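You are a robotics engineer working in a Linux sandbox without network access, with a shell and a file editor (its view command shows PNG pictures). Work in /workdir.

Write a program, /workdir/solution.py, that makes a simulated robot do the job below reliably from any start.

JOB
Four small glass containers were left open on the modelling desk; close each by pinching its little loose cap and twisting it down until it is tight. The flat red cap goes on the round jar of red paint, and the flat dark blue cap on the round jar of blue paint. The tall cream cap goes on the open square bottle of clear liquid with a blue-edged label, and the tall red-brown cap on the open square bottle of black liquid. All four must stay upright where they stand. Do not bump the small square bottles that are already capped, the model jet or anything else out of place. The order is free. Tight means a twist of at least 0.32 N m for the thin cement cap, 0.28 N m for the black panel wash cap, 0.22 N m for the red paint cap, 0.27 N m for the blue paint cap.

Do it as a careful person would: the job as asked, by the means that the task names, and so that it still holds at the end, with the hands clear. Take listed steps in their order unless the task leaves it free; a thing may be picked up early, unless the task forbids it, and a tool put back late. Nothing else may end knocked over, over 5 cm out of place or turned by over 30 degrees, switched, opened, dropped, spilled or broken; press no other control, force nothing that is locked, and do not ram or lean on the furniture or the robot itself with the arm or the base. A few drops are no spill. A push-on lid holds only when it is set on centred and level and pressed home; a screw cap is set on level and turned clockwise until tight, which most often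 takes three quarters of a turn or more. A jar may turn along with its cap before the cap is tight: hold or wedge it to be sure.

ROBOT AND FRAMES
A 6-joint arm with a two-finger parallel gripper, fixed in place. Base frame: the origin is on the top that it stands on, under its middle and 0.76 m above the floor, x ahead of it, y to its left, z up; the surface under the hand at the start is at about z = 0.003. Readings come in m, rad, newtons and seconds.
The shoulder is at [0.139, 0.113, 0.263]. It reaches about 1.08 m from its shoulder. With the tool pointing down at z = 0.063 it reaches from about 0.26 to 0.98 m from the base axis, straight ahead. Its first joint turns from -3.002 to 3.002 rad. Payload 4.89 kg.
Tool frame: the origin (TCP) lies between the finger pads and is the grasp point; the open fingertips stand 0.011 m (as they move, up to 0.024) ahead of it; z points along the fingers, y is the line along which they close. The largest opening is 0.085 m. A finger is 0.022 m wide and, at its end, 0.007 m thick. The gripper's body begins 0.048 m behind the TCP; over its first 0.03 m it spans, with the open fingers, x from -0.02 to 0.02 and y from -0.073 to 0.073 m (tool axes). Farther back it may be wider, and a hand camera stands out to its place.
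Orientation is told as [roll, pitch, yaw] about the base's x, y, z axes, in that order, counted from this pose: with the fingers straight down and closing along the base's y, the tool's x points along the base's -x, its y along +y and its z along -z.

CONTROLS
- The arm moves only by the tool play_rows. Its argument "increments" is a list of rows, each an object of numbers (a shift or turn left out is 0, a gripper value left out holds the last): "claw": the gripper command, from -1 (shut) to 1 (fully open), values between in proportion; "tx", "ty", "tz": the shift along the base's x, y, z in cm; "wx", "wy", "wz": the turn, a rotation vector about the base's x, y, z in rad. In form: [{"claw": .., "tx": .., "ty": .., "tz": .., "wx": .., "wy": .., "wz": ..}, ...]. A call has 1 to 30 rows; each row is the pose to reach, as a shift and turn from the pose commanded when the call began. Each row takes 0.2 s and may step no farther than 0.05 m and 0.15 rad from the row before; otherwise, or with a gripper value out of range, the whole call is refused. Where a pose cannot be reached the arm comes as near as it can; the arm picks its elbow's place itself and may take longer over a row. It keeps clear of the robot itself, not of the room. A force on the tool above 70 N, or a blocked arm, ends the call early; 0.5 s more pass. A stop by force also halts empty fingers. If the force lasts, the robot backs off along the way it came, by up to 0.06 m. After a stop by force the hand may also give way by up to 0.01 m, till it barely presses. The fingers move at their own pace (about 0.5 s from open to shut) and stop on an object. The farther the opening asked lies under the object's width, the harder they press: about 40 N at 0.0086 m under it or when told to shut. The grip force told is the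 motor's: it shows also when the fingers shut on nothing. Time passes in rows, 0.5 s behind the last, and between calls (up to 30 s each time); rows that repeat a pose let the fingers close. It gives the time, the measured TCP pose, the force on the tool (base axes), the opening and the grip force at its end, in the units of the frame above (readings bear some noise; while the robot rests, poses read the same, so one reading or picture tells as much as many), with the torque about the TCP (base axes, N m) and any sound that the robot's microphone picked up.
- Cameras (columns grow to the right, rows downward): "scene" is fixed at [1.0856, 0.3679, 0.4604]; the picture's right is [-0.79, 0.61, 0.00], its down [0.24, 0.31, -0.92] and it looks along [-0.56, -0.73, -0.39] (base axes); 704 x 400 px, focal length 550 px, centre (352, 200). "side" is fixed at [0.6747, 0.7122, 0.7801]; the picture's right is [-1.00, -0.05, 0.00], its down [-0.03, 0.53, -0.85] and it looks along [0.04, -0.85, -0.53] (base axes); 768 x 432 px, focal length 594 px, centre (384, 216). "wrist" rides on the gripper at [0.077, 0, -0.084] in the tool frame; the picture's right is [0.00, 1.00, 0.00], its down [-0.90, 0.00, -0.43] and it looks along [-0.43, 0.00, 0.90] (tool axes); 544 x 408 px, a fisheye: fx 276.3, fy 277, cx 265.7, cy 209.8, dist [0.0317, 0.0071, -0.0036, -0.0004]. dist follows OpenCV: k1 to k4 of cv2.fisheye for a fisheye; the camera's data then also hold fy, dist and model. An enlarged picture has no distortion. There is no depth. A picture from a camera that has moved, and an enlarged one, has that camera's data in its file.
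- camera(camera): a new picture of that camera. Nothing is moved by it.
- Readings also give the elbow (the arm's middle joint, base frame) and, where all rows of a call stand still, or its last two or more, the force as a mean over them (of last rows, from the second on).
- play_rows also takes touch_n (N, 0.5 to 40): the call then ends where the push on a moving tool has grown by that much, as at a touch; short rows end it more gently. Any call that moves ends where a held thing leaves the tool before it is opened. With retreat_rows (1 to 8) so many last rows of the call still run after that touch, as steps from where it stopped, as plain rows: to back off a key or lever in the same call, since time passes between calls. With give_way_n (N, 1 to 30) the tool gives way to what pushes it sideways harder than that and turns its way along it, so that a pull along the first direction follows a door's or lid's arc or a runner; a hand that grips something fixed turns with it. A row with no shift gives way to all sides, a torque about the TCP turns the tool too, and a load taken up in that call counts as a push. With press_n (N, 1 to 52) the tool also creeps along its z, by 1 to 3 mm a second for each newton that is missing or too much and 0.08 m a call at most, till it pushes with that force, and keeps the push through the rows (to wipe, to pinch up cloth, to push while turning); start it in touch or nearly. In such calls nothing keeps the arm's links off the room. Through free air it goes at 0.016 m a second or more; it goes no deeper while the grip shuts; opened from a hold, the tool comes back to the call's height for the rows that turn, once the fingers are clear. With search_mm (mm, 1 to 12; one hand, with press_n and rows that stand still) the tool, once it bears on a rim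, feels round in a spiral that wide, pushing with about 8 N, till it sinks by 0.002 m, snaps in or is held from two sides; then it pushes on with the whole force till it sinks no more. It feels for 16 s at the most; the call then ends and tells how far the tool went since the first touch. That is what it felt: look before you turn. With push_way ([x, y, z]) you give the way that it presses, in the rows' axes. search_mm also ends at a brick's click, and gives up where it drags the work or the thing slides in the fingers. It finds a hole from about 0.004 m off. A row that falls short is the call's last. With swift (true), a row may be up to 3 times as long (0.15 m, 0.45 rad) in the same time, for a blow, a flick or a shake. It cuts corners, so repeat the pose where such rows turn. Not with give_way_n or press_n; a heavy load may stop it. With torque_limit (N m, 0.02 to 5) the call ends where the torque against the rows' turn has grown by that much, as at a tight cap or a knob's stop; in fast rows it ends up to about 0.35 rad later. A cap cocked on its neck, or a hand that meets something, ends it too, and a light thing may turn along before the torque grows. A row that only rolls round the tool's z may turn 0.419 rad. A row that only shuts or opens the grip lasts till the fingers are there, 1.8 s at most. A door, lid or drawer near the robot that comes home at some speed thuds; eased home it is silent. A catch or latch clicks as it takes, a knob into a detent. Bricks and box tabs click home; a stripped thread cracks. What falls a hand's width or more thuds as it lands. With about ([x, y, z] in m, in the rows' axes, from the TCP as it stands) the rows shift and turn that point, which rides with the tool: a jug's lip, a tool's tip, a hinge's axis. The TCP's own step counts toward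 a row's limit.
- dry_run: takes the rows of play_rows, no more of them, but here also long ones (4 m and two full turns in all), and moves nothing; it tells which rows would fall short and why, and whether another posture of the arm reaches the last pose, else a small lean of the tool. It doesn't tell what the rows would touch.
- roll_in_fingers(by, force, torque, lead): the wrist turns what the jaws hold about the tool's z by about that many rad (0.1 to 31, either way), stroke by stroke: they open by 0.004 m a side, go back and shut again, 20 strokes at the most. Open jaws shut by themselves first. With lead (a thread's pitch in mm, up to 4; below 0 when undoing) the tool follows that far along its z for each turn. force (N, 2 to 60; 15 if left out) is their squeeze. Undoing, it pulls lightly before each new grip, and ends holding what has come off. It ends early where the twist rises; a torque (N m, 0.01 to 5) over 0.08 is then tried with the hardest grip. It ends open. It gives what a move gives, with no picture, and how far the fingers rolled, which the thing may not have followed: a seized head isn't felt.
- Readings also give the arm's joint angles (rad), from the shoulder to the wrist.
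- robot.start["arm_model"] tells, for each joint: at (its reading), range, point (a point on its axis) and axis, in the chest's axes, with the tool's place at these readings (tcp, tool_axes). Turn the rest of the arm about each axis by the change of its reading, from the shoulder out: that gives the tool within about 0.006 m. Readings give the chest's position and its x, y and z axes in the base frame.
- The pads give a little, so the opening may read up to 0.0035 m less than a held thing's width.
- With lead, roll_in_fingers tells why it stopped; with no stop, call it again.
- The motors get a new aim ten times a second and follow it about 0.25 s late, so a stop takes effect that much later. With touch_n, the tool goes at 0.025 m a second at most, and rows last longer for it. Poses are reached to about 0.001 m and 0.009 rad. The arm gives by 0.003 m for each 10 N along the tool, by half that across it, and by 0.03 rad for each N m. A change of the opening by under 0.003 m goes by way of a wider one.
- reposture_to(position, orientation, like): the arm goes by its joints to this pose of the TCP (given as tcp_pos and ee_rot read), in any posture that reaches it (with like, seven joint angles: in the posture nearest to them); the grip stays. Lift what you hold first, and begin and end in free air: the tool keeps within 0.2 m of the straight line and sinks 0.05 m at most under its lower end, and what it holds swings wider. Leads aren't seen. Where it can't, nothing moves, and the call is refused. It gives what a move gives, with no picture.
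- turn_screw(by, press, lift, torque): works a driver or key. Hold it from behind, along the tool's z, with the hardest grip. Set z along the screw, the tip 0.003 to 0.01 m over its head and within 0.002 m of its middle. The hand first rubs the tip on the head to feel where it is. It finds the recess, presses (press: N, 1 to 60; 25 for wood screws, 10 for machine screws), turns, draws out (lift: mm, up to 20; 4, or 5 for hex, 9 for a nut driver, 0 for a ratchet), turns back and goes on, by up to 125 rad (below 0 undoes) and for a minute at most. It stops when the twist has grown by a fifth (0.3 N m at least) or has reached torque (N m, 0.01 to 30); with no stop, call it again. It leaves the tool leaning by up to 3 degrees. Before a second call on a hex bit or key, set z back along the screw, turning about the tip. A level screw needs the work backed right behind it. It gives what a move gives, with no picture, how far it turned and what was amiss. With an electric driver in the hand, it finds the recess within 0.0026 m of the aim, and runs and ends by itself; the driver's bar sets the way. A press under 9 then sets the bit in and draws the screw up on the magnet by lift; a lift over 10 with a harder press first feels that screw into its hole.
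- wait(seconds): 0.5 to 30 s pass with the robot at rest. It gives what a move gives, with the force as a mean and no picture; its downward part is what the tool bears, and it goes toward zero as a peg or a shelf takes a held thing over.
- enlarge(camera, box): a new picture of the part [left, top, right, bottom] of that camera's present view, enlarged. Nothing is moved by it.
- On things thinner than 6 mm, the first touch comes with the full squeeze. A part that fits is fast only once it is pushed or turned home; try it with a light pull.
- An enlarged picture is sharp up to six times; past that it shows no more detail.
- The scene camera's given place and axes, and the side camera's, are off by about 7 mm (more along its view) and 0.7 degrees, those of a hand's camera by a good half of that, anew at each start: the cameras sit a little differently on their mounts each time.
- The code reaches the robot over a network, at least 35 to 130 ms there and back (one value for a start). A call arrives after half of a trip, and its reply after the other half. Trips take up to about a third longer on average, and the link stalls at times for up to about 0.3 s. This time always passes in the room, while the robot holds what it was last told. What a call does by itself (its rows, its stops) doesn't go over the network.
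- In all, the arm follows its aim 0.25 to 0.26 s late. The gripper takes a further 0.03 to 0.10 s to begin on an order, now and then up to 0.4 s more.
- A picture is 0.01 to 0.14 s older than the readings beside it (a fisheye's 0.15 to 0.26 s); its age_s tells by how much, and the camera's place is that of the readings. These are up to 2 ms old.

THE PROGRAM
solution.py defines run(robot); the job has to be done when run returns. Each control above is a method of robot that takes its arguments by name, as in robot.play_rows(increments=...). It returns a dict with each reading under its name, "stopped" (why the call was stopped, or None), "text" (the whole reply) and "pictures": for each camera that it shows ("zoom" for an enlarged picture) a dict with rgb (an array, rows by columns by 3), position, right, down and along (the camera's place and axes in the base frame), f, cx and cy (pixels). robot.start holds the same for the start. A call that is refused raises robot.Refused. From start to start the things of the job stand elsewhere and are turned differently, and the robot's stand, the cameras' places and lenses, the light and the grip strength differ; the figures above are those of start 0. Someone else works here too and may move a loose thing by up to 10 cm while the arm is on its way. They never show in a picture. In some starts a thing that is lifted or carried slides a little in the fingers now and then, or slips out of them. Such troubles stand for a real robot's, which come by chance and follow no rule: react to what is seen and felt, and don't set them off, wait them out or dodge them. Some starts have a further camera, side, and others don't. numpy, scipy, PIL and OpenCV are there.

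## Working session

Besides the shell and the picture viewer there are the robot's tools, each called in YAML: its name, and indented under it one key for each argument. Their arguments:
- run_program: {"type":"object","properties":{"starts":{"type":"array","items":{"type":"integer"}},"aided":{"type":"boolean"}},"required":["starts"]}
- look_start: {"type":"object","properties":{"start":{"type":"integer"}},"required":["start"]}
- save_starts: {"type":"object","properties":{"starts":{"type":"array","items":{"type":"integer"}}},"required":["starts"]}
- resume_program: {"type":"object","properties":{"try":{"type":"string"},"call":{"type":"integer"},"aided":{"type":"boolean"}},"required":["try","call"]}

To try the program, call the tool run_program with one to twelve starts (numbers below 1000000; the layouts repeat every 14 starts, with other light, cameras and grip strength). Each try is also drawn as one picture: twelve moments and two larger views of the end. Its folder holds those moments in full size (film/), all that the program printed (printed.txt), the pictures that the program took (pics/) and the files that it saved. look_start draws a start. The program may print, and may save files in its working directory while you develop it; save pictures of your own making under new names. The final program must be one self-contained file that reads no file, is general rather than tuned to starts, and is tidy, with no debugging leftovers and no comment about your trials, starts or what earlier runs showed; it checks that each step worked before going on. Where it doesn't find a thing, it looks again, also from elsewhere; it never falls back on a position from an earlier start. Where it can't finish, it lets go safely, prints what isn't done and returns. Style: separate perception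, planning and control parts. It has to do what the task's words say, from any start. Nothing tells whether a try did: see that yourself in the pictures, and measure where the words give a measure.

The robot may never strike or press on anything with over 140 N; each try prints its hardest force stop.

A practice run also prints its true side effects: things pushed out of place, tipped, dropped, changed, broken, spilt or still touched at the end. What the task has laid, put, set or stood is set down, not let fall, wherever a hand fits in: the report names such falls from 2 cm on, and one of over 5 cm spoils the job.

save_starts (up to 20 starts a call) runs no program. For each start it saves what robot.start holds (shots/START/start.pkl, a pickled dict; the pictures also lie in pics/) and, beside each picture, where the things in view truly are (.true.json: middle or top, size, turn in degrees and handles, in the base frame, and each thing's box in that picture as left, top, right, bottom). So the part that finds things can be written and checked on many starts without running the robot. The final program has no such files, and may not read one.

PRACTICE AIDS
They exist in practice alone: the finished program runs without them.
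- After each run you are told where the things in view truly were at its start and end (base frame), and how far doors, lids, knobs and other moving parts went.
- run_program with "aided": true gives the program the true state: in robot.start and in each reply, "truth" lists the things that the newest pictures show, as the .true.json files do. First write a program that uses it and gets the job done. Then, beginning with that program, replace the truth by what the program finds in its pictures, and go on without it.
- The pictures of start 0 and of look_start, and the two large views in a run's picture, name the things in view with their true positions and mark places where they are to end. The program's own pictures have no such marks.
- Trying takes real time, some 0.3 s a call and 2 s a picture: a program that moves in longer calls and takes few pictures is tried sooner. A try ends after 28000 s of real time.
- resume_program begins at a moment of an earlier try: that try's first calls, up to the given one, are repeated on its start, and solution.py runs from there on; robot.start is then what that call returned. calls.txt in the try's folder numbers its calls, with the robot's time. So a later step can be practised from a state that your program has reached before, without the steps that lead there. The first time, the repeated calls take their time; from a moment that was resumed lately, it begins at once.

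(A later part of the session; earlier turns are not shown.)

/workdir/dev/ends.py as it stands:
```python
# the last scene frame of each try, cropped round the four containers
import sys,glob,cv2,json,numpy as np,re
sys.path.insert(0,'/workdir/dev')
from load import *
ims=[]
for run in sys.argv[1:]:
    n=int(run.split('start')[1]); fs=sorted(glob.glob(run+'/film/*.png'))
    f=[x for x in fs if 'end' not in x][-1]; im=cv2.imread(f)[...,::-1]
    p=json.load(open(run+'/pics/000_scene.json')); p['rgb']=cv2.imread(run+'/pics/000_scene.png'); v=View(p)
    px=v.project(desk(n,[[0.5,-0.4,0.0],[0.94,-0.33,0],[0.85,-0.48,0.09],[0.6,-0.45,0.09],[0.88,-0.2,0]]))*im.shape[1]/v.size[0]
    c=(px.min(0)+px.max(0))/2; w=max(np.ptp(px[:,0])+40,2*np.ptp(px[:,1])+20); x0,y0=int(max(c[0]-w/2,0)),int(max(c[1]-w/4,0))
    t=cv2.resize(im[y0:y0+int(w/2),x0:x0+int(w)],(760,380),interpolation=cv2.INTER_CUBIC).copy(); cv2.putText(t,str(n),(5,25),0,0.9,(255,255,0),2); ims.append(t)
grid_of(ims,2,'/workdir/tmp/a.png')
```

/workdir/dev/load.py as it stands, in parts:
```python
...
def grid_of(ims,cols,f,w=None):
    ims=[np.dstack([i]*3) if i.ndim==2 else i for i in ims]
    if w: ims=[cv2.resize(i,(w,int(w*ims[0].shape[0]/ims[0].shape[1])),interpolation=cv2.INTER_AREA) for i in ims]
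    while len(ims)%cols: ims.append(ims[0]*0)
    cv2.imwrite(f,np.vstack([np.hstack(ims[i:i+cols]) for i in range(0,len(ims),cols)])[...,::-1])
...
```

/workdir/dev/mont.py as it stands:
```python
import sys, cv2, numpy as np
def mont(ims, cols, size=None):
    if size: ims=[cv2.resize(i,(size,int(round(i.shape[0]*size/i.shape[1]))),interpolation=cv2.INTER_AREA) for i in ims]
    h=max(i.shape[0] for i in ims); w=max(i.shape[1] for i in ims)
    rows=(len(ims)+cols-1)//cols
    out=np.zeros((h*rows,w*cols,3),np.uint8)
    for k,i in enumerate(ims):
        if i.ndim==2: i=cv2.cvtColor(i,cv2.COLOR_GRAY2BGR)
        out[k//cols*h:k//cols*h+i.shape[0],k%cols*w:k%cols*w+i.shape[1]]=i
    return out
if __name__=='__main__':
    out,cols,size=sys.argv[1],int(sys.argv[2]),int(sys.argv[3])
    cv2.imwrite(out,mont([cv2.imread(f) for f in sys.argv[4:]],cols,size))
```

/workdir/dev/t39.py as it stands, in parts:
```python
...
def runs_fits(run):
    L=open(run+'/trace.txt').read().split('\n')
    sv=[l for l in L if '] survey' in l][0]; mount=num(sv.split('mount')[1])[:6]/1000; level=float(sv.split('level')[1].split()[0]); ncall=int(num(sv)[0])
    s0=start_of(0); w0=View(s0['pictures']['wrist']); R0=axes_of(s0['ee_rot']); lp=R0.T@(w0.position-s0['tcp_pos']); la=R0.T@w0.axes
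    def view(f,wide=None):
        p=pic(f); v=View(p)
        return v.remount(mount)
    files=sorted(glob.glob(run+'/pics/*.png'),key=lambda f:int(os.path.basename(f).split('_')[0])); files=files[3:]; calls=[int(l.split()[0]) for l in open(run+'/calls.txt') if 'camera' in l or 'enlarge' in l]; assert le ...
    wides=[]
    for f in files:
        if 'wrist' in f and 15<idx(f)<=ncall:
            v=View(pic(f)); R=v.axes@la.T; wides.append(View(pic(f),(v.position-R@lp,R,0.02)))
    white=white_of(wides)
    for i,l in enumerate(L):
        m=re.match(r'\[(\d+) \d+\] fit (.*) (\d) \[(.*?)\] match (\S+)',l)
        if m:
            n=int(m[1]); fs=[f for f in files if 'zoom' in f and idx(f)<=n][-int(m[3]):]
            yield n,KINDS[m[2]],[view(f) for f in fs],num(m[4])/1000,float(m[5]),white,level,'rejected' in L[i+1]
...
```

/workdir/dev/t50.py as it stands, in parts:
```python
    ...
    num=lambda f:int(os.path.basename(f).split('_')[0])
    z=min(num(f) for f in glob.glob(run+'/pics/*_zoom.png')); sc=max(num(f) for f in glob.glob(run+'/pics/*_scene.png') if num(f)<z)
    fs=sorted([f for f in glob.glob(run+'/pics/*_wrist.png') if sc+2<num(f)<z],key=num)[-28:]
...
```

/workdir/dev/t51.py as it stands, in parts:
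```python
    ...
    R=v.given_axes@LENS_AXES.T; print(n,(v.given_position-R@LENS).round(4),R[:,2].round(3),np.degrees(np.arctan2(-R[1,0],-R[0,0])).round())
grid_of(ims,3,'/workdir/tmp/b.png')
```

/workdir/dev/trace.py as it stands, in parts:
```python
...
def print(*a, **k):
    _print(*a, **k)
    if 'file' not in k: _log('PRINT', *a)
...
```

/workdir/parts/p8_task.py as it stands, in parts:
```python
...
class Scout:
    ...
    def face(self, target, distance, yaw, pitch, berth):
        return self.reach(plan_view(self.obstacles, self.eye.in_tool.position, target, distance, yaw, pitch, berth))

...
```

run_program:
  starts: [155,156,157,158,167]

```text
start 155: the program ran to its end; ended at 1750 s after 885 calls; force stops 0; side effects: thin cement/cap tipped; picture: runs/062_start155/film.png
truly, at the start (base frame, m): black panel wash middle [0.772, -0.445, 0.028], turned -167.0 degrees; thin cement middle [0.698, -0.439, 0.028], turned -98.0 degrees; red paint jar middle [0.66, -0.354, 0.024], turned 23.0 degrees; blue paint jar middle [0.834, -0.456, 0.024], turned -48.0 degrees; grey panel wash middle [0.6, -0.43, 0.028], turned -150.0 degrees; desk lamp arm middle [0.204, -0.402, 0.309], turned to 0.0 degrees (shut 0.0, open 75.0); desk lamp shade middle [0.395, -0.19, 0.283], turned to 0.0 degrees (shut 0.0, open 45.0); pipette middle [0.444, -0.444, 0.039], turned 135.0 degrees; pipette middle [0.449, -0.461, 0.036], turned -90.0 degrees; pipette middle [0.449, -0.443, 0.031], turned 107.0 degrees; pipette middle [0.442, -0.469, 0.036], turned -92.0 degrees; pipette middle [0.453, -0.481, 0.033], turned -89.0 degrees; pipette middle [0.444, -0.457, 0.026], turned -93.0 degrees; pipette middle [0.445, -0.45, 0.027], turned -93.0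 degrees; pipette middle [0.442, -0.487, 0.029], turned -97.0 degrees; pipette middle [0.441, -0.478, 0.024], turned -93.0 degrees
truly, at the end (base frame, m): black panel wash middle [0.773, -0.443, 0.028], turned -163.0 degrees; thin cement middle [0.686, -0.418, 0.028], turned -128.0 degrees; red paint jar middle [0.662, -0.355, 0.024], turned 10.0 degrees; blue paint jar middle [0.839, -0.456, 0.024], turned -69.0 degrees; grey panel wash middle [0.6, -0.43, 0.028], turned -150.0 degrees; model jet middle [0.686, -0.159, 0.075], turned -150.0 degrees; port wing middle [0.567, -0.087, 0.072], turned -138.0 degrees; starboard wing middle [0.69, -0.298, 0.072], turned 18.0 degrees; port wheel middle [0.613, -0.144, 0.035], turned -150.0 degrees; missile pylon middle [0.72, -0.105, 0.031], turned -136.0 degrees; turntable plate middle [0.697, -0.162, 0.02], turned to 0.0 degrees (shut 0.0, open 360.0); port tailplane middle [0.519, -0.177, 0.061], turned to 0.0 degrees (shut 0.0, open 16.0); paint turntable middle [0.697, -0.162, 0.009], turned 180.0 degrees; work mat middle [0.679, -0.148, 0.004], turned 180.0 degrees; starboard tailplane middle [0.589, -0.296, 0.061], turned to 0.0 degrees (shut 0.0, open 16.0); desk lamp shade middle [0.395, -0.19, 0.283], turned to 0.0 degrees (shut 0.0, open 45.0)
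truly, parts that move: desk lamp arm turns from 0 (shut) to 75 (open) degrees: 0 at the start, 0 to 0 on the way, 0 at the end; desk lamp shade turns from 0 (shut) to 45 (open) degrees: 0 at the start, 0 to 0 on the way, 0 at the end; port tailplane turns from 0 (shut) to 16 (open) degrees: 0 at the start, 0 to 0 on the way, 0 at the end; starboard tailplane turns from 0 (shut) to 16 (open) degrees: 0 at the start, 0 to 0 on the way, 0 at the end; turntable plate turns from 0 (shut) to 360 (open) degrees: -0 at the start, -0 to -0 on the way, 0 at the end; port wing spar turns from 48 (shut) to 0 (open) degrees: 0 at the start, 0 to 0 on the way, 0 at the end; speaker key slides from 0 (shut) to 2 (open) mm: -0 at the start, -0 to -0 on the way, -0 at the end; airbrush trigger slides from 0 (shut) to 3 (open) mm: -0 at the start, -0 to -0 on the way, -0 at the end
thin cement: the thin cement cap does not sit on the neck
thin cement: there is no room for the hand
thin cement: there is no room for the hand
thin cement: there is no room for the hand
thin cement: there is no room for the hand
thin cement: there is no room for the hand
thin cement: there is no room for the hand
red paint jar: closed and tight
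blue paint jar: closed and tight
black panel wash: closed and tight
thin cement: not done (there is no room for the hand)

start 156: the program ran to its end; ended at 1378 s after 763 calls; force stops 0; side effects: none; picture: runs/062_start156/film.png
truly, at the start (base frame, m): black panel wash middle [0.735, -0.45, 0.028], turned -29.0 degrees; thin cement middle [0.831, -0.459, 0.028], turned 71.0 degrees; red paint jar middle [0.782, -0.384, 0.024], turned 73.0 degrees; blue paint jar middle [0.89, -0.33, 0.024], turned 180.0 degrees; grey panel wash middle [0.6, -0.43, 0.028], turned -150.0 degrees; red paint cap middle [0.8, -0.04, 0.012], turned 180.0 degrees; cockpit canopy middle [0.64, -0.044, 0.012], turned 172.0 degrees; missile pylon middle [0.72, -0.105, 0.031], turned -136.0 degrees; fine brush middle [0.915, -0.078, 0.006], turned 179.0 degrees; port wing middle [0.567, -0.087, 0.072], turned -138.0 degrees; black panel wash cap middle [0.87, -0.12, 0.018], turned 180.0 degrees; work mat middle [0.679, -0.148, 0.004], turned 180.0 degrees; turntable plate middle [0.697, -0.162, 0.02], turned to -0.0 degrees (shut 0.0, open 360.0); port wheel middle [0.613, -0.144, 0.035], turned -150.0 degrees; paint turntable middle [0.697, -0.162, 0.009], turned -180.0 degrees; model jet middle [0.686, -0.159, 0.075], turned -150.0 degrees
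truly, at the end (base frame, m): black panel wash middle [0.733, -0.45, 0.028], turned -25.0 degrees; thin cement middle [0.829, -0.458, 0.028], turned 76.0 degrees; red paint jar middle [0.782, -0.384, 0.024], turned 65.0 degrees; blue paint jar middle [0.89, -0.329, 0.024], turned 161.0 degrees; grey panel wash middle [0.6, -0.43, 0.028], turned -150.0 degrees; model jet middle [0.686, -0.159, 0.075], turned -150.0 degrees; port wing middle [0.567, -0.087, 0.072], turned -138.0 degrees; starboard wing middle [0.69, -0.298, 0.072], turned 18.0 degrees; missile pylon middle [0.72, -0.105, 0.031], turned -136.0 degrees; port wheel middle [0.613, -0.144, 0.035], turned -150.0 degrees; turntable plate middle [0.697, -0.162, 0.02], turned to 0.0 degrees (shut 0.0, open 360.0); paint turntable middle [0.697, -0.162, 0.009], turned 180.0 degrees; port tailplane middle [0.519, -0.177, 0.061], turned to 0.0 degrees (shut 0.0, open 16.0); work mat middle [0.679, -0.148, 0.004], turned 180.0 degrees; starboard tailplane middle [0.589, -0.296, 0.061], turned to 0.0 degrees (shut 0.0, open 16.0); desk lamp shade middle [0.395, -0.19, 0.283], turned to 0.0 degrees (shut 0.0, open 45.0)
truly, parts that move: turntable plate turns from 0 (shut) to 360 (open) degrees: -0 at the start, -0 to -0 on the way, 0 at the end; port wing spar turns from 48 (shut) to 0 (open) degrees: 0 at the start, 0 to 0 on the way, 0 at the end; desk lamp shade turns from 0 (shut) to 45 (open) degrees: 0 at the start, 0 to 0 on the way, 0 at the end; port tailplane turns from 0 (shut) to 16 (open) degrees: 0 at the start, 0 to 0 on the way, 0 at the end; starboard tailplane turns from 0 (shut) to 16 (open) degrees: 0 at the start, 0 to 0 on the way, 0 at the end; speaker key slides from 0 (shut) to 2 (open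) mm: -0 at the start, -0 to -0 on the way, -0 at the end; airbrush trigger slides from 0 (shut) to 3 (open) mm: -0 at the start, -0 to -0 on the way, -0 at the end; starboard wing spar turns from 48 (shut) to 0 (open) degrees: 0 at the start, 0 to 0 on the way, 0 at the end
red paint jar: closed and tight
blue paint jar: closed and tight
black panel wash: closed and tight
thin cement: closed and tight

start 157: the program ran to its end; ended at 1128 s after 595 calls; force stops 1, the hardest at 70 N; side effects: none; picture: runs/062_start157/film.png
truly, at the start (base frame, m): black panel wash middle [0.785, -0.346, 0.028], turned -176.0 degrees; thin cement middle [0.828, -0.405, 0.028], turned 58.0 degrees; red paint jar middle [0.758, -0.451, 0.024], turned -13.0 degrees; blue paint jar middle [0.939, -0.112, 0.024], turned 7.0 degrees; grey panel wash middle [0.6, -0.43, 0.028], turned -150.0 degrees; desk lamp shade middle [0.395, -0.19, 0.283], turned to 0.0 degrees (shut 0.0, open 45.0); port wing middle [0.567, -0.087, 0.072], turned -138.0 degrees; port tailplane middle [0.519, -0.177, 0.061], turned to 0.0 degrees (shut 0.0, open 16.0); model jet middle [0.686, -0.159, 0.075], turned -150.0 degrees; port wheel middle [0.613, -0.144, 0.035], turned -150.0 degrees; starboard tailplane middle [0.589, -0.296, 0.061], turned to 0.0 degrees (shut 0.0, open 16.0); starboard wing middle [0.69, -0.298, 0.072], turned 18.0 degrees; turntable plate middle [0.697, -0.162, 0.02], turned to -0.0 degrees (shut 0.0, open 360.0); cockpit canopy middle [0.64, -0.044, 0.012], turned 172.0 degrees; work mat middle [0.679, -0.148, 0.004], turned 180.0 degrees; missile pylon middle [0.72, -0.105, 0.031], turned -136.0 degrees
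truly, at the end (base frame, m): black panel wash middle [0.784, -0.345, 0.028], turned -174.0 degrees; thin cement middle [0.826, -0.408, 0.028], turned 62.0 degrees; red paint jar middle [0.758, -0.455, 0.024], turned -22.0 degrees; blue paint jar middle [0.937, -0.111, 0.024], turned -10.0 degrees; grey panel wash middle [0.6, -0.43, 0.028], turned -150.0 degrees; model jet middle [0.686, -0.159, 0.075], turned -150.0 degrees; starboard wing middle [0.69, -0.298, 0.072], turned 18.0 degrees; port wing middle [0.567, -0.087, 0.072], turned -138.0 degrees; missile pylon middle [0.72, -0.105, 0.031], turned -136.0 degrees; port wheel middle [0.613, -0.144, 0.035], turned -150.0 degrees; turntable plate middle [0.697, -0.162, 0.02], turned to 0.0 degrees (shut 0.0, open 360.0); paint turntable middle [0.697, -0.162, 0.009], turned 180.0 degrees; work mat middle [0.679, -0.148, 0.004], turned 180.0 degrees; starboard tailplane middle [0.589, -0.296, 0.061], turned to 0.0 degrees (shut 0.0, open 16.0); port tailplane middle [0.519, -0.177, 0.061], turned to 0.0 degrees (shut 0.0, open 16.0); cockpit canopy middle [0.64, -0.044, 0.012], turned 172.0 degrees
truly, parts that move: desk lamp shade turns from 0 (shut) to 45 (open) degrees: 0 at the start, 0 to 0 on the way, 0 at the end; port tailplane turns from 0 (shut) to 16 (open) degrees: 0 at the start, 0 to 0 on the way, 0 at the end; starboard tailplane turns from 0 (shut) to 16 (open) degrees: 0 at the start, 0 to 0 on the way, 0 at the end; turntable plate turns from 0 (shut) to 360 (open) degrees: -0 at the start, -0 to -0 on the way, 0 at the end; port wing spar turns from 48 (shut) to 0 (open) degrees: 0 at the start, 0 to 0 on the way, 0 at the end; speaker key slides from 0 (shut) to 2 (open) mm: -0 at the start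, -0 to -0 on the way, -0 at the end; airbrush trigger slides from 0 (shut) to 3 (open) mm: -0 at the start, -0 to -0 on the way, -0 at the end; starboard wing spar turns from 48 (shut) to 0 (open) degrees: 0 at the start, 0 to 0 on the way, 0 at the end
red paint jar: closed and tight
blue paint jar: closed and tight
black panel wash: closed and tight
thin cement: closed and tight

start 158: the program ran to its end; ended at 1305 s after 721 calls; force stops 0; side effects: none; picture: runs/062_start158/film.png
truly, at the start (base frame, m): black panel wash middle [0.677, -0.354, 0.028], turned -159.0 degrees; thin cement middle [0.818, -0.352, 0.028], turned -160.0 degrees; red paint jar middle [0.767, -0.444, 0.024], turned 127.0 degrees; blue paint jar middle [0.838, -0.427, 0.024], turned 170.0 degrees; grey panel wash middle [0.65, -0.43, 0.028], turned -150.0 degrees; port wing middle [0.617, -0.087, 0.072], turned -138.0 degrees; port tailplane middle [0.569, -0.177, 0.061], turned to 0.0 degrees (shut 0.0, open 16.0); model jet middle [0.736, -0.159, 0.075], turned -150.0 degrees; port wheel middle [0.663, -0.144, 0.035], turned -150.0 degrees; desk lamp shade middle [0.445, -0.19, 0.283], turned to 0.0 degrees (shut 0.0, open 45.0); starboard tailplane middle [0.639, -0.296, 0.061], turned to 0.0 degrees (shut 0.0, open 16.0); missile pylon middle [0.77, -0.105, 0.031], turned -136.0 degrees; cockpit canopy middle [0.69, -0.044, 0.012], turned 172.0 degrees; turntable plate middle [0.747, -0.162, 0.02], turned to -0.0 degrees (shut 0.0, open 360.0); starboard wing middle [0.74, -0.298, 0.072], turned 18.0 degrees; work mat middle [0.729, -0.148, 0.004], turned 180.0 degrees
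truly, at the end (base frame, m): black panel wash middle [0.68, -0.35, 0.028], turned -152.0 degrees; thin cement middle [0.816, -0.353, 0.028], turned -158.0 degrees; red paint jar middle [0.767, -0.445, 0.024], turned 116.0 degrees; blue paint jar middle [0.84, -0.427, 0.024], turned 151.0 degrees; grey panel wash middle [0.65, -0.43, 0.028], turned -150.0 degrees; model jet middle [0.736, -0.159, 0.075], turned -150.0 degrees; port wing middle [0.617, -0.087, 0.072], turned -138.0 degrees; starboard wing middle [0.74, -0.298, 0.072], turned 18.0 degrees; missile pylon middle [0.77, -0.105, 0.031], turned -136.0 degrees; port wheel middle [0.663, -0.144, 0.035], turned -150.0 degrees; turntable plate middle [0.747, -0.162, 0.02], turned to -0.0 degrees (shut 0.0, open 360.0); paint turntable middle [0.747, -0.162, 0.009], turned -180.0 degrees; work mat middle [0.729, -0.148, 0.004], turned -180.0 degrees; port tailplane middle [0.569, -0.177, 0.061], turned to 0.0 degrees (shut 0.0, open 16.0); starboard tailplane middle [0.639, -0.296, 0.061], turned to 0.0 degrees (shut 0.0, open 16.0); cockpit canopy middle [0.69, -0.044, 0.012], turned 173.0 degrees
truly, parts that move: port tailplane turns from 0 (shut) to 16 (open) degrees: 0 at the start, 0 to 0 on the way, 0 at the end; desk lamp shade turns from 0 (shut) to 45 (open) degrees: 0 at the start, 0 to 0 on the way, 0 at the end; starboard tailplane turns from 0 (shut) to 16 (open) degrees: 0 at the start, 0 to 0 on the way, 0 at the end; turntable plate turns from 0 (shut) to 360 (open) degrees: -0 at the start, -0 to -0 on the way, -0 at the end; port wing spar turns from 48 (shut) to 0 (open) degrees: 0 at the start, 0 to 0 on the way, 0 at the end; airbrush trigger slides from 0 (shut) to 3 (open) mm: -0 at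 the start, -0 to -0 on the way, -0 at the end; starboard wing spar turns from 48 (shut) to 0 (open) degrees: 0 at the start, 0 to 0 on the way, 0 at the end
red paint jar: closed and tight
blue paint jar: closed and tight
black panel wash: closed and tight
thin cement: closed and tight

start 167: the program ran to its end; ended at 1287 s after 659 calls; force stops 0; side effects: none; picture: runs/062_start167/film.png
truly, at the start (base frame, m): black panel wash middle [0.8, 0.261, 0.028], turned -167.0 degrees; thin cement middle [0.842, 0.203, 0.028], turned -175.0 degrees; red paint jar middle [0.658, 0.091, 0.024], turned -23.0 degrees; blue paint jar middle [0.863, 0.396, 0.024], turned -135.0 degrees; grey panel wash middle [0.728, 0.12, 0.028], turned -105.0 degrees; desk lamp shade middle [0.413, 0.145, 0.283], turned to 0.0 degrees (shut 0.0, open 45.0); desk lamp arm middle [0.429, -0.14, 0.309], turned to 0.0 degrees (shut 0.0, open 75.0); sponge middle [0.286, -0.004, 0.019]; lid middle [0.273, 0.142, 0.009], turned -136.0 degrees; masking marker middle [0.294, 0.191, 0.009], turned -135.0 degrees; sanding block middle [0.382, 0.064, 0.011], turned -45.0 degrees
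truly, at the end (base frame, m): black panel wash middle [0.796, 0.262, 0.028], turned -166.0 degrees; thin cement middle [0.836, 0.202, 0.028], turned -171.0 degrees; red paint jar middle [0.653, 0.09, 0.024], turned -34.0 degrees; blue paint jar middle [0.861, 0.398, 0.024], turned -153.0 degrees; grey panel wash middle [0.728, 0.12, 0.028], turned -105.0 degrees; model jet middle [0.598, 0.372, 0.075], turned -105.0 degrees; port wing middle [0.462, 0.339, 0.072], turned -93.0 degrees; starboard wing middle [0.699, 0.277, 0.072], turned 63.0 degrees; missile pylon middle [0.583, 0.435, 0.031], turned -91.0 degrees; port wheel middle [0.535, 0.332, 0.035], turned -105.0 degrees; turntable plate middle [0.607, 0.378, 0.02], turned to -0.0 degrees (shut 0.0, open 360.0); paint turntable middle [0.607, 0.378, 0.009], turned -135.0 degrees; work mat middle [0.585, 0.375, 0.004], turned -135.0 degrees; port tailplane middle [0.492, 0.242, 0.061], turned to 0.0 degrees (shut 0.0, open 16.0); starboard tailplane middle [0.626, 0.207, 0.061], turned to 0.0 degrees (shut 0.0, open 16.0); cockpit canopy middle [0.484, 0.421, 0.012], turned -143.0 degrees
truly, parts that move: desk lamp shade turns from 0 (shut) to 45 (open) degrees: 0 at the start, 0 to 0 on the way, 0 at the end; desk lamp arm turns from 0 (shut) to 75 (open) degrees: 0 at the start, 0 to 0 on the way, 0 at the end; port tailplane turns from 0 (shut) to 16 (open) degrees: 0 at the start, 0 to 0 on the way, 0 at the end; starboard tailplane turns from 0 (shut) to 16 (open) degrees: 0 at the start, 0 to 0 on the way, 0 at the end; turntable plate turns from 0 (shut) to 360 (open) degrees: -0 at the start, -0 to -0 on the way, -0 at the end; port wing spar turns from 48 (shut) to 0 (open) degrees: 0 at the start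, 0 to 0 on the way, 0 at the end; airbrush trigger slides from 0 (shut) to 3 (open) mm: -0 at the start, -0 to -0 on the way, -0 at the end; starboard wing spar turns from 48 (shut) to 0 (open) degrees: 0 at the start, 0 to 0 on the way, 0 at the end
red paint jar: closed and tight
blue paint jar: closed and tight
black panel wash: closed and tight
thin cement: closed and tight
```

```bash
cd /workdir && md5sum solution.py tmp/final_v6.py && python - <<'E'
import cv2,glob,numpy as np,sys
sys.path.insert(0,'dev')
from load import *
ims=[]
for r in sorted(glob.glob('runs/055_start*'))+sorted(glob.glob('runs/062_start*')):
    t=cv2.resize(cv2.imread(r+'/film.png')[600:920,692:932,::-1],(390,520),interpolation=cv2.INTER_CUBIC).copy(); cv2.putText(t,r.split('start')[1],(300,500),0,1.1,(0,255,0),3); ims.append(t)
grid_of(ims,4,'tmp/b.png')
E
python dev/ends.py runs/055_start1{49,50,51,52,54,59} runs/062_start*
```

```text
f752429222483b57ba34307ee275c8f3  solution.py
f752429222483b57ba34307ee275c8f3  tmp/final_v6.py
```

View /workdir/tmp/a.png

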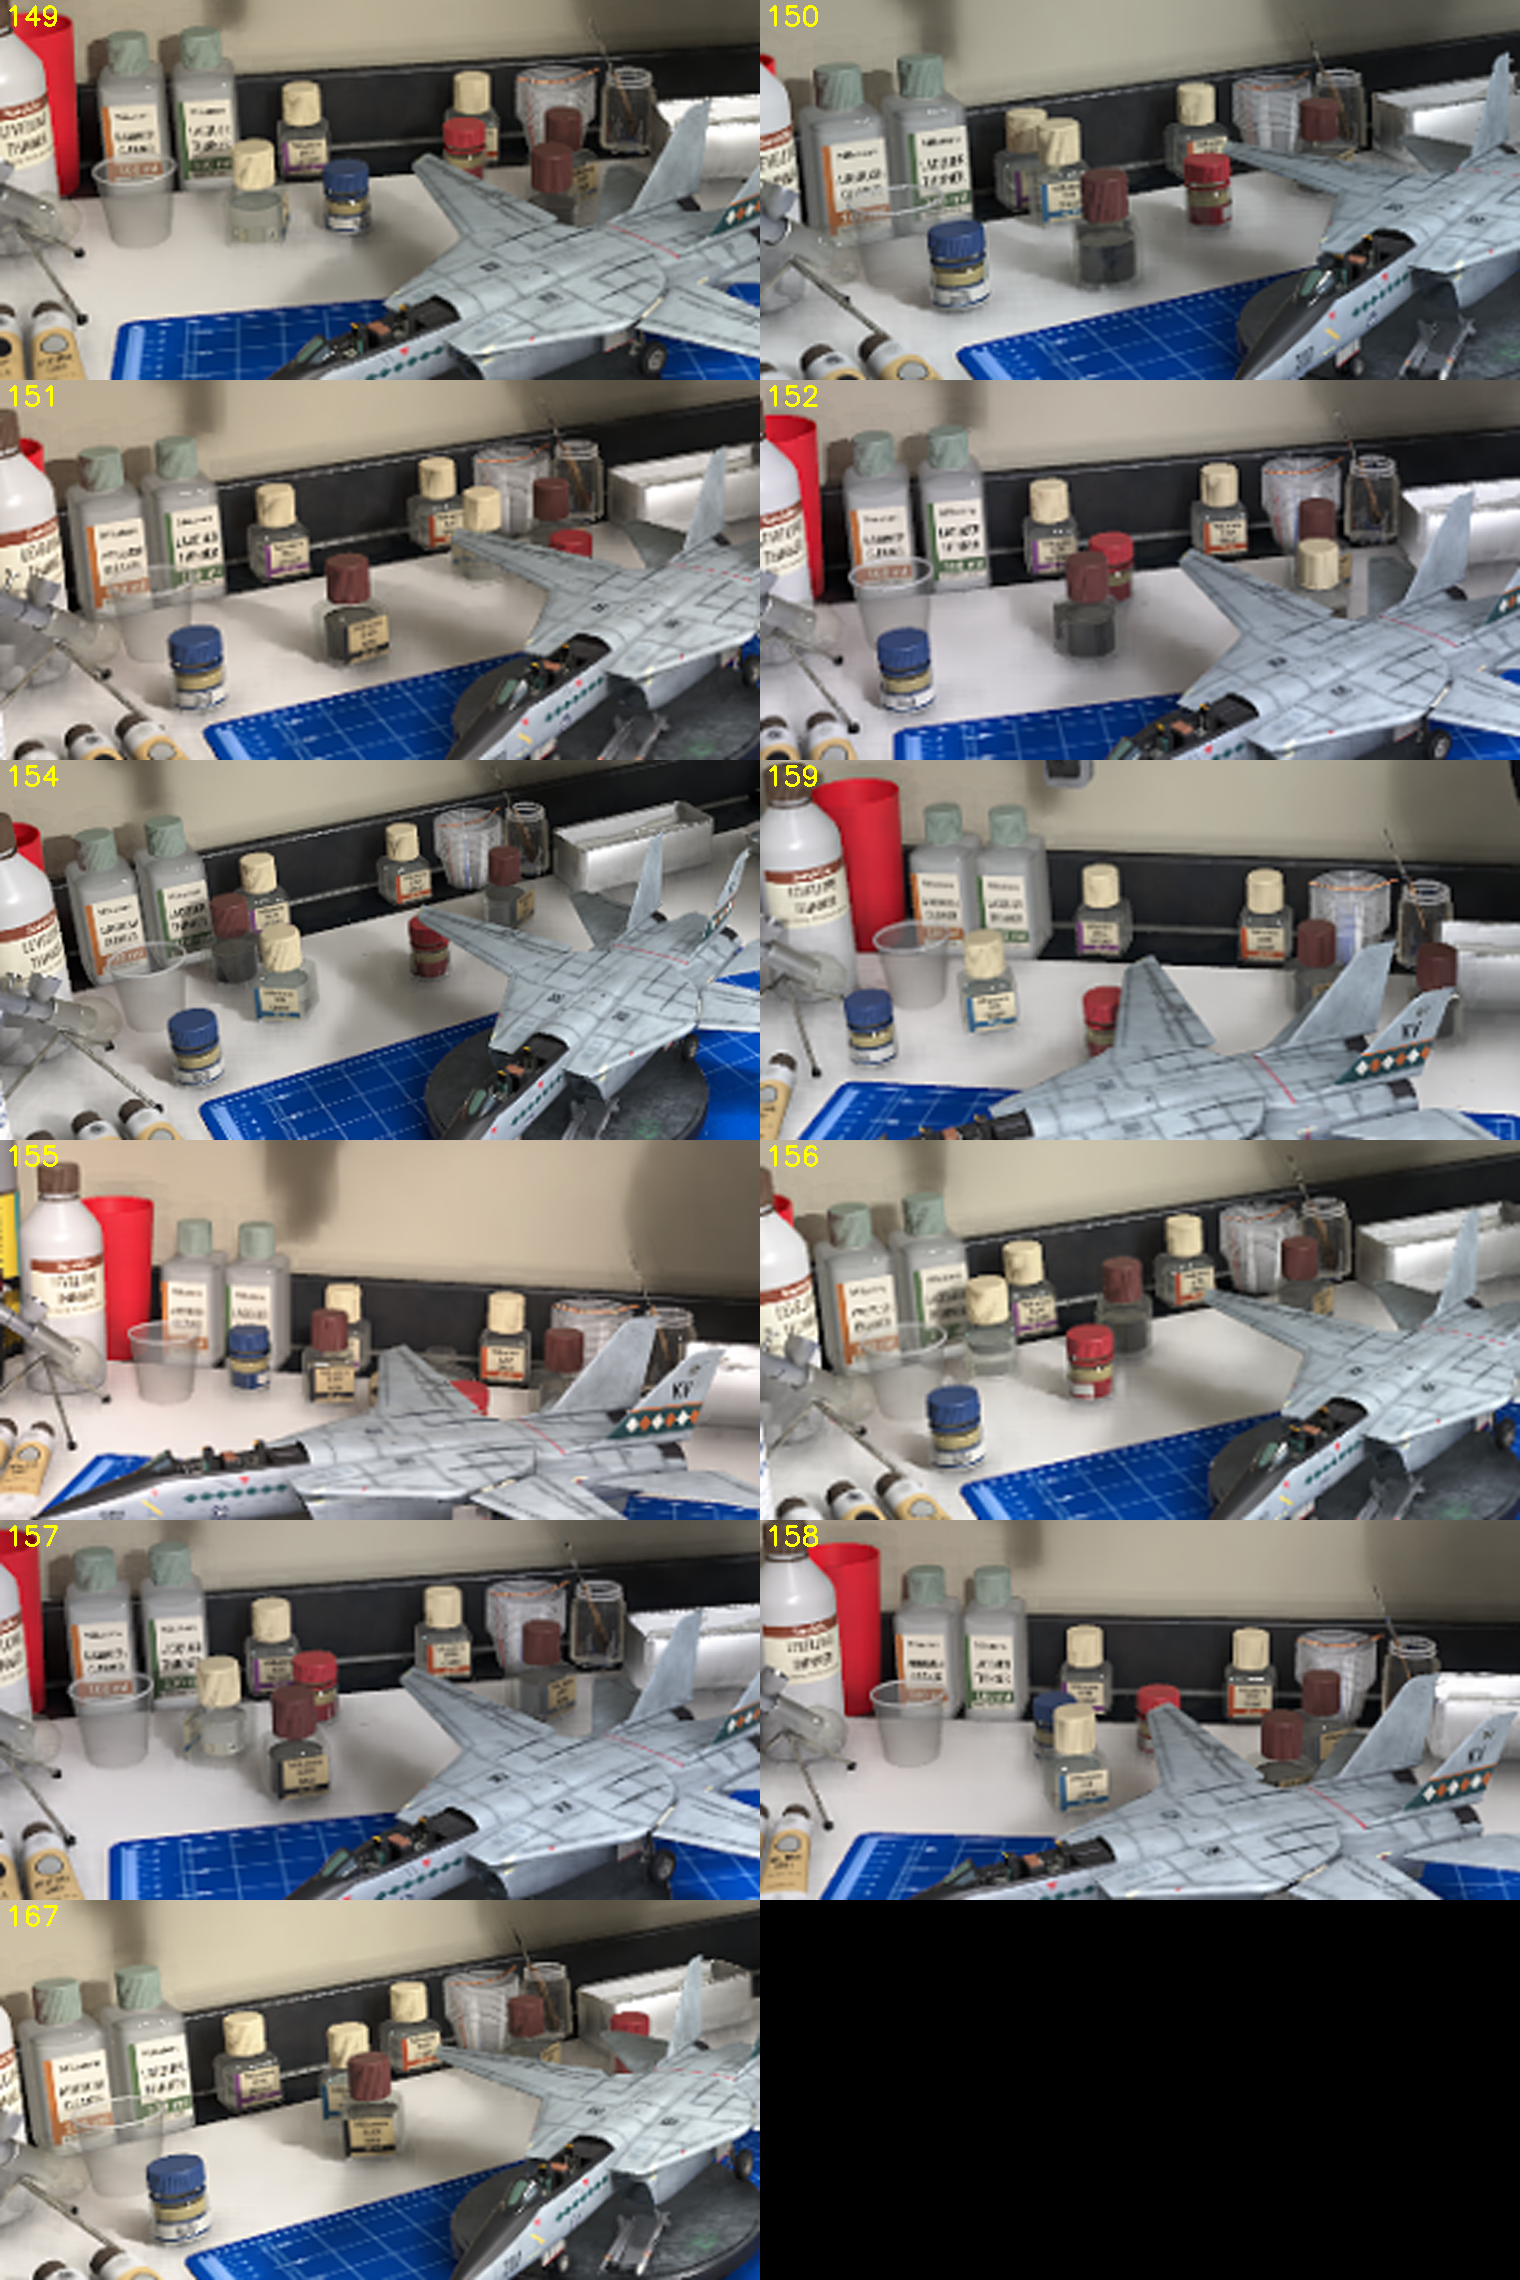

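View /workdir/tmp/b.png

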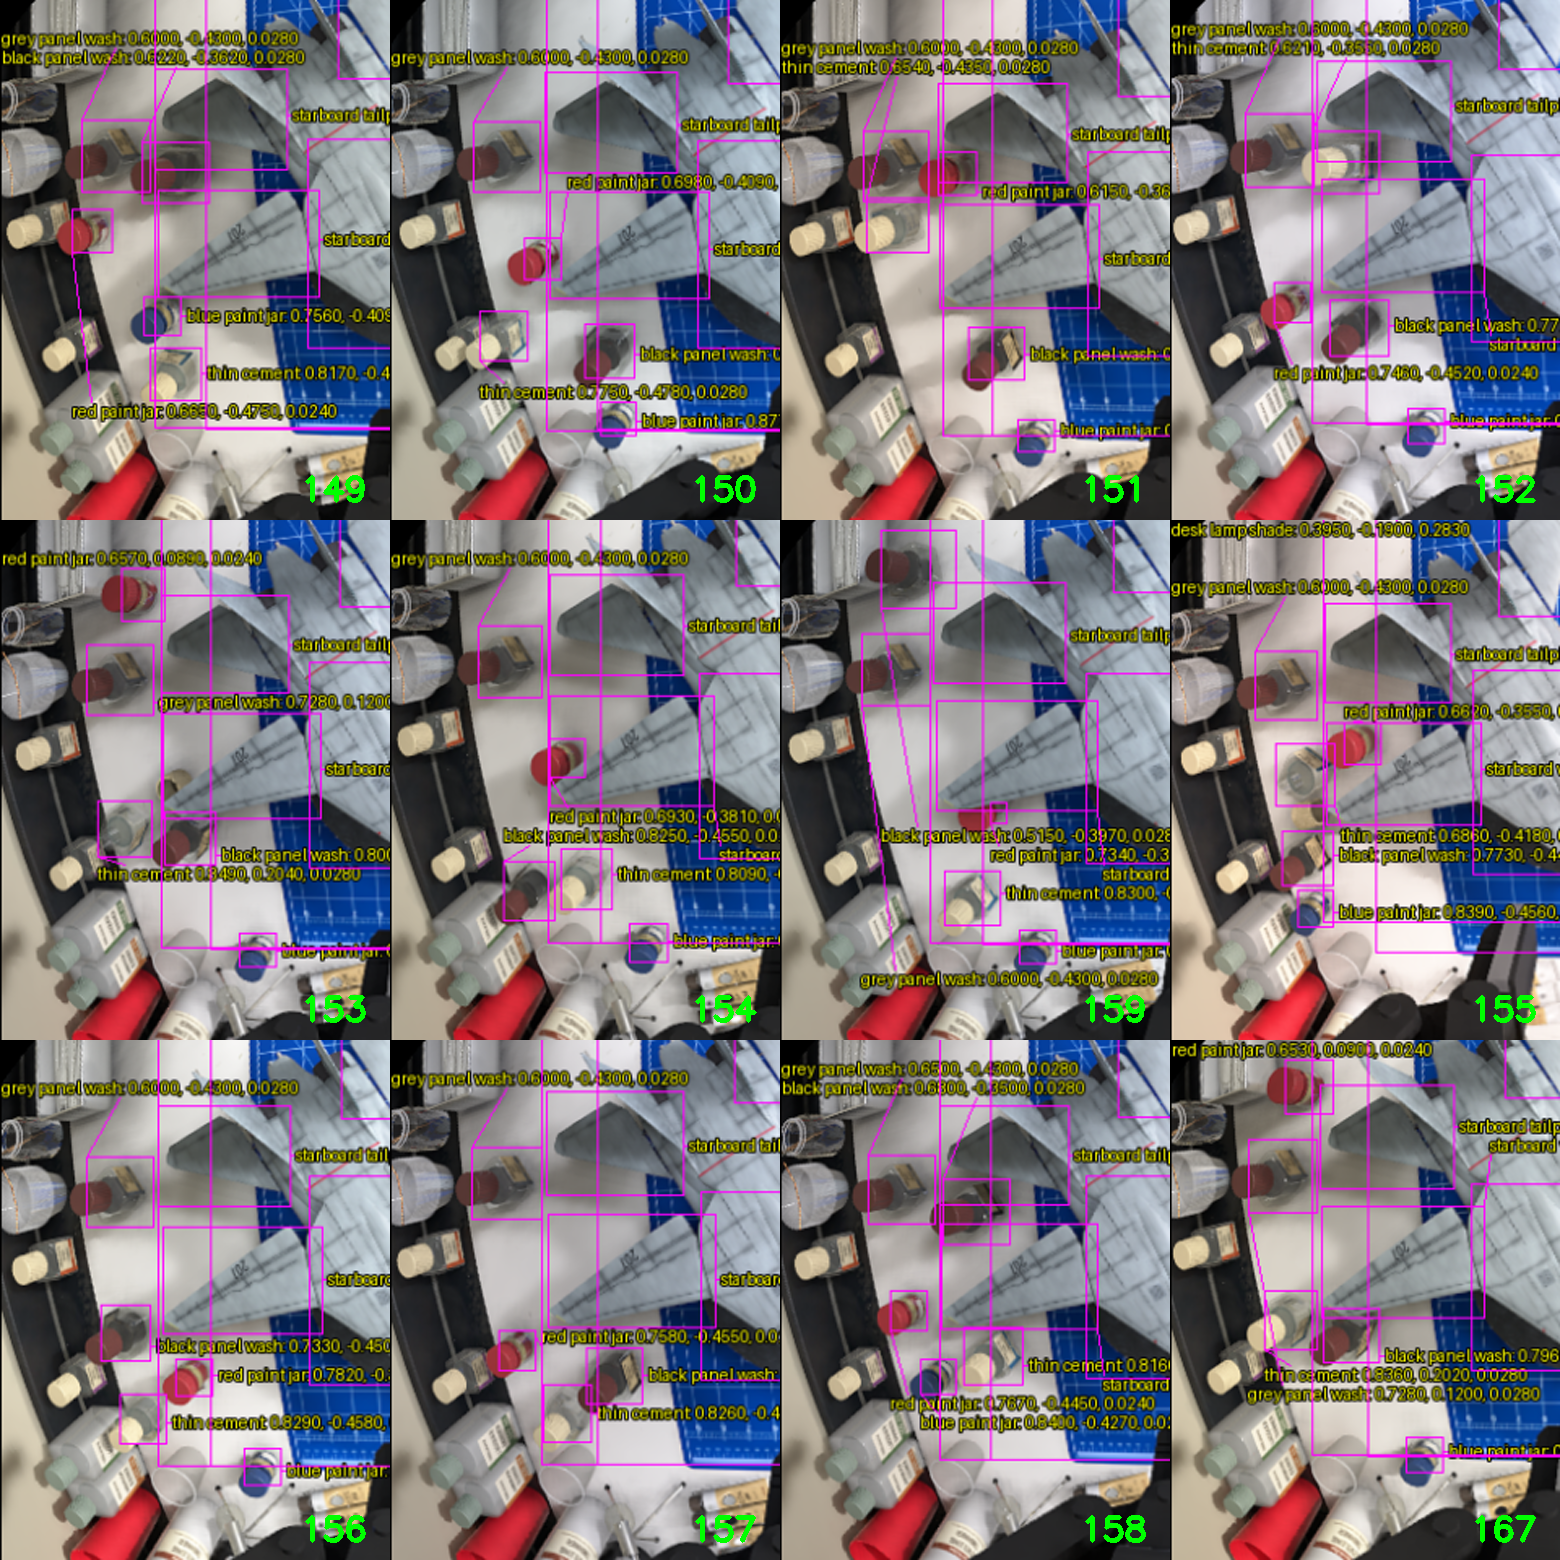

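```bash
cd /workdir; python - <<'E'
import glob,cv2,json,numpy as np,sys
sys.path.insert(0,'dev')
from load import *
r='runs/062_start155'
C=[l.split() for l in open(r+'/calls.txt')]; t=[float(c[1]) for c in C]; d=np.diff([0]+t)
en=[int(c[0]) for c in C if c[3]=='enlarge']; fs=sorted(glob.glob(r+'/pics/*_zoom.png'),key=lambda f:int(f.split('/')[-1].split('_')[0]))
near=[k for k,f in enumerate(fs) if k>=24 and np.linalg.norm((lambda p:(np.array(p['position'])+0)[:2])(json.load(open(f[:-4]+'.json')))-[0.7,-0.44])<0.3]
print('searches',[(C[k][0],round(d[k],1)) for k in range(130,len(C)) if 9<d[k]<20])
print(' '.join(f"{C[k][0]}:{d[k]:.1f}{'' if C[k][3]=='play_rows' else C[k][3][0].upper()}" for k in range(115,200)))
ims=[]
for k in range(24,48):
    im=cv2.resize(cv2.imread(fs[k])[...,::-1],(250,250)).copy(); cv2.putText(im,str(en[k]),(4,20),0,0.7,(255,255,0),2); ims.append(im)
grid_of(ims,6,'tmp/a.png')
E
```

```text
searches [('329', np.float64(16.9)), ('339', np.float64(17.3)), ('365', np.float64(18.5)), ('367', np.float64(17.7)), ('383', np.float64(15.7)), ('417', np.float64(10.7)), ('462', np.float64(15.3)), ('520', np.float64(18.9)), ('658', np.float64(16.8)), ('816', np.float64(12.1)), ('858', np.float64(9.9))]
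116:4.2 117:0.1E 118:18.7 119:14.0 120:1.0 121:1.1 122:1.0 123:1.0 124:0.1E 125:4.2 126:1.0 127:1.3 128:1.0 129:1.7 130:3.1 131:1.0 132:1.0 133:1.0 134:1.1 135:0.1E 136:3.2 137:1.0 138:1.1 139:1.0 140:1.0 141:0.2E 142:1.4 143:3.3 144:1.7 145:1.8 146:1.4 147:5.4 148:1.5 149:1.2 150:1.3 151:1.0 152:1.6 153:4.2 154:0.1E 155:4.6 156:0.1E 157:4.2 158:0.2E 159:2.4 160:0.1E 161:1.5 162:0.2E 163:1.4 164:0.2E 165:1.8 166:3.5 167:1.0 168:1.0 169:1.1 170:1.0 171:0.1E 172:4.1 173:1.0 174:1.0 175:1.1 176:1.0 177:1.2 178:2.1 179:1.4 180:1.4 181:3.0 182:1.6 183:1.3 184:2.1 185:1.0 186:1.0 187:1.1 188:1.0 189:1.2 190:2.1 191:3.0 192:1.4 193:1.3 194:1.8 195:1.0 196:1.1 197:1.0 198:1.4 199:2.0 200:1.5
```

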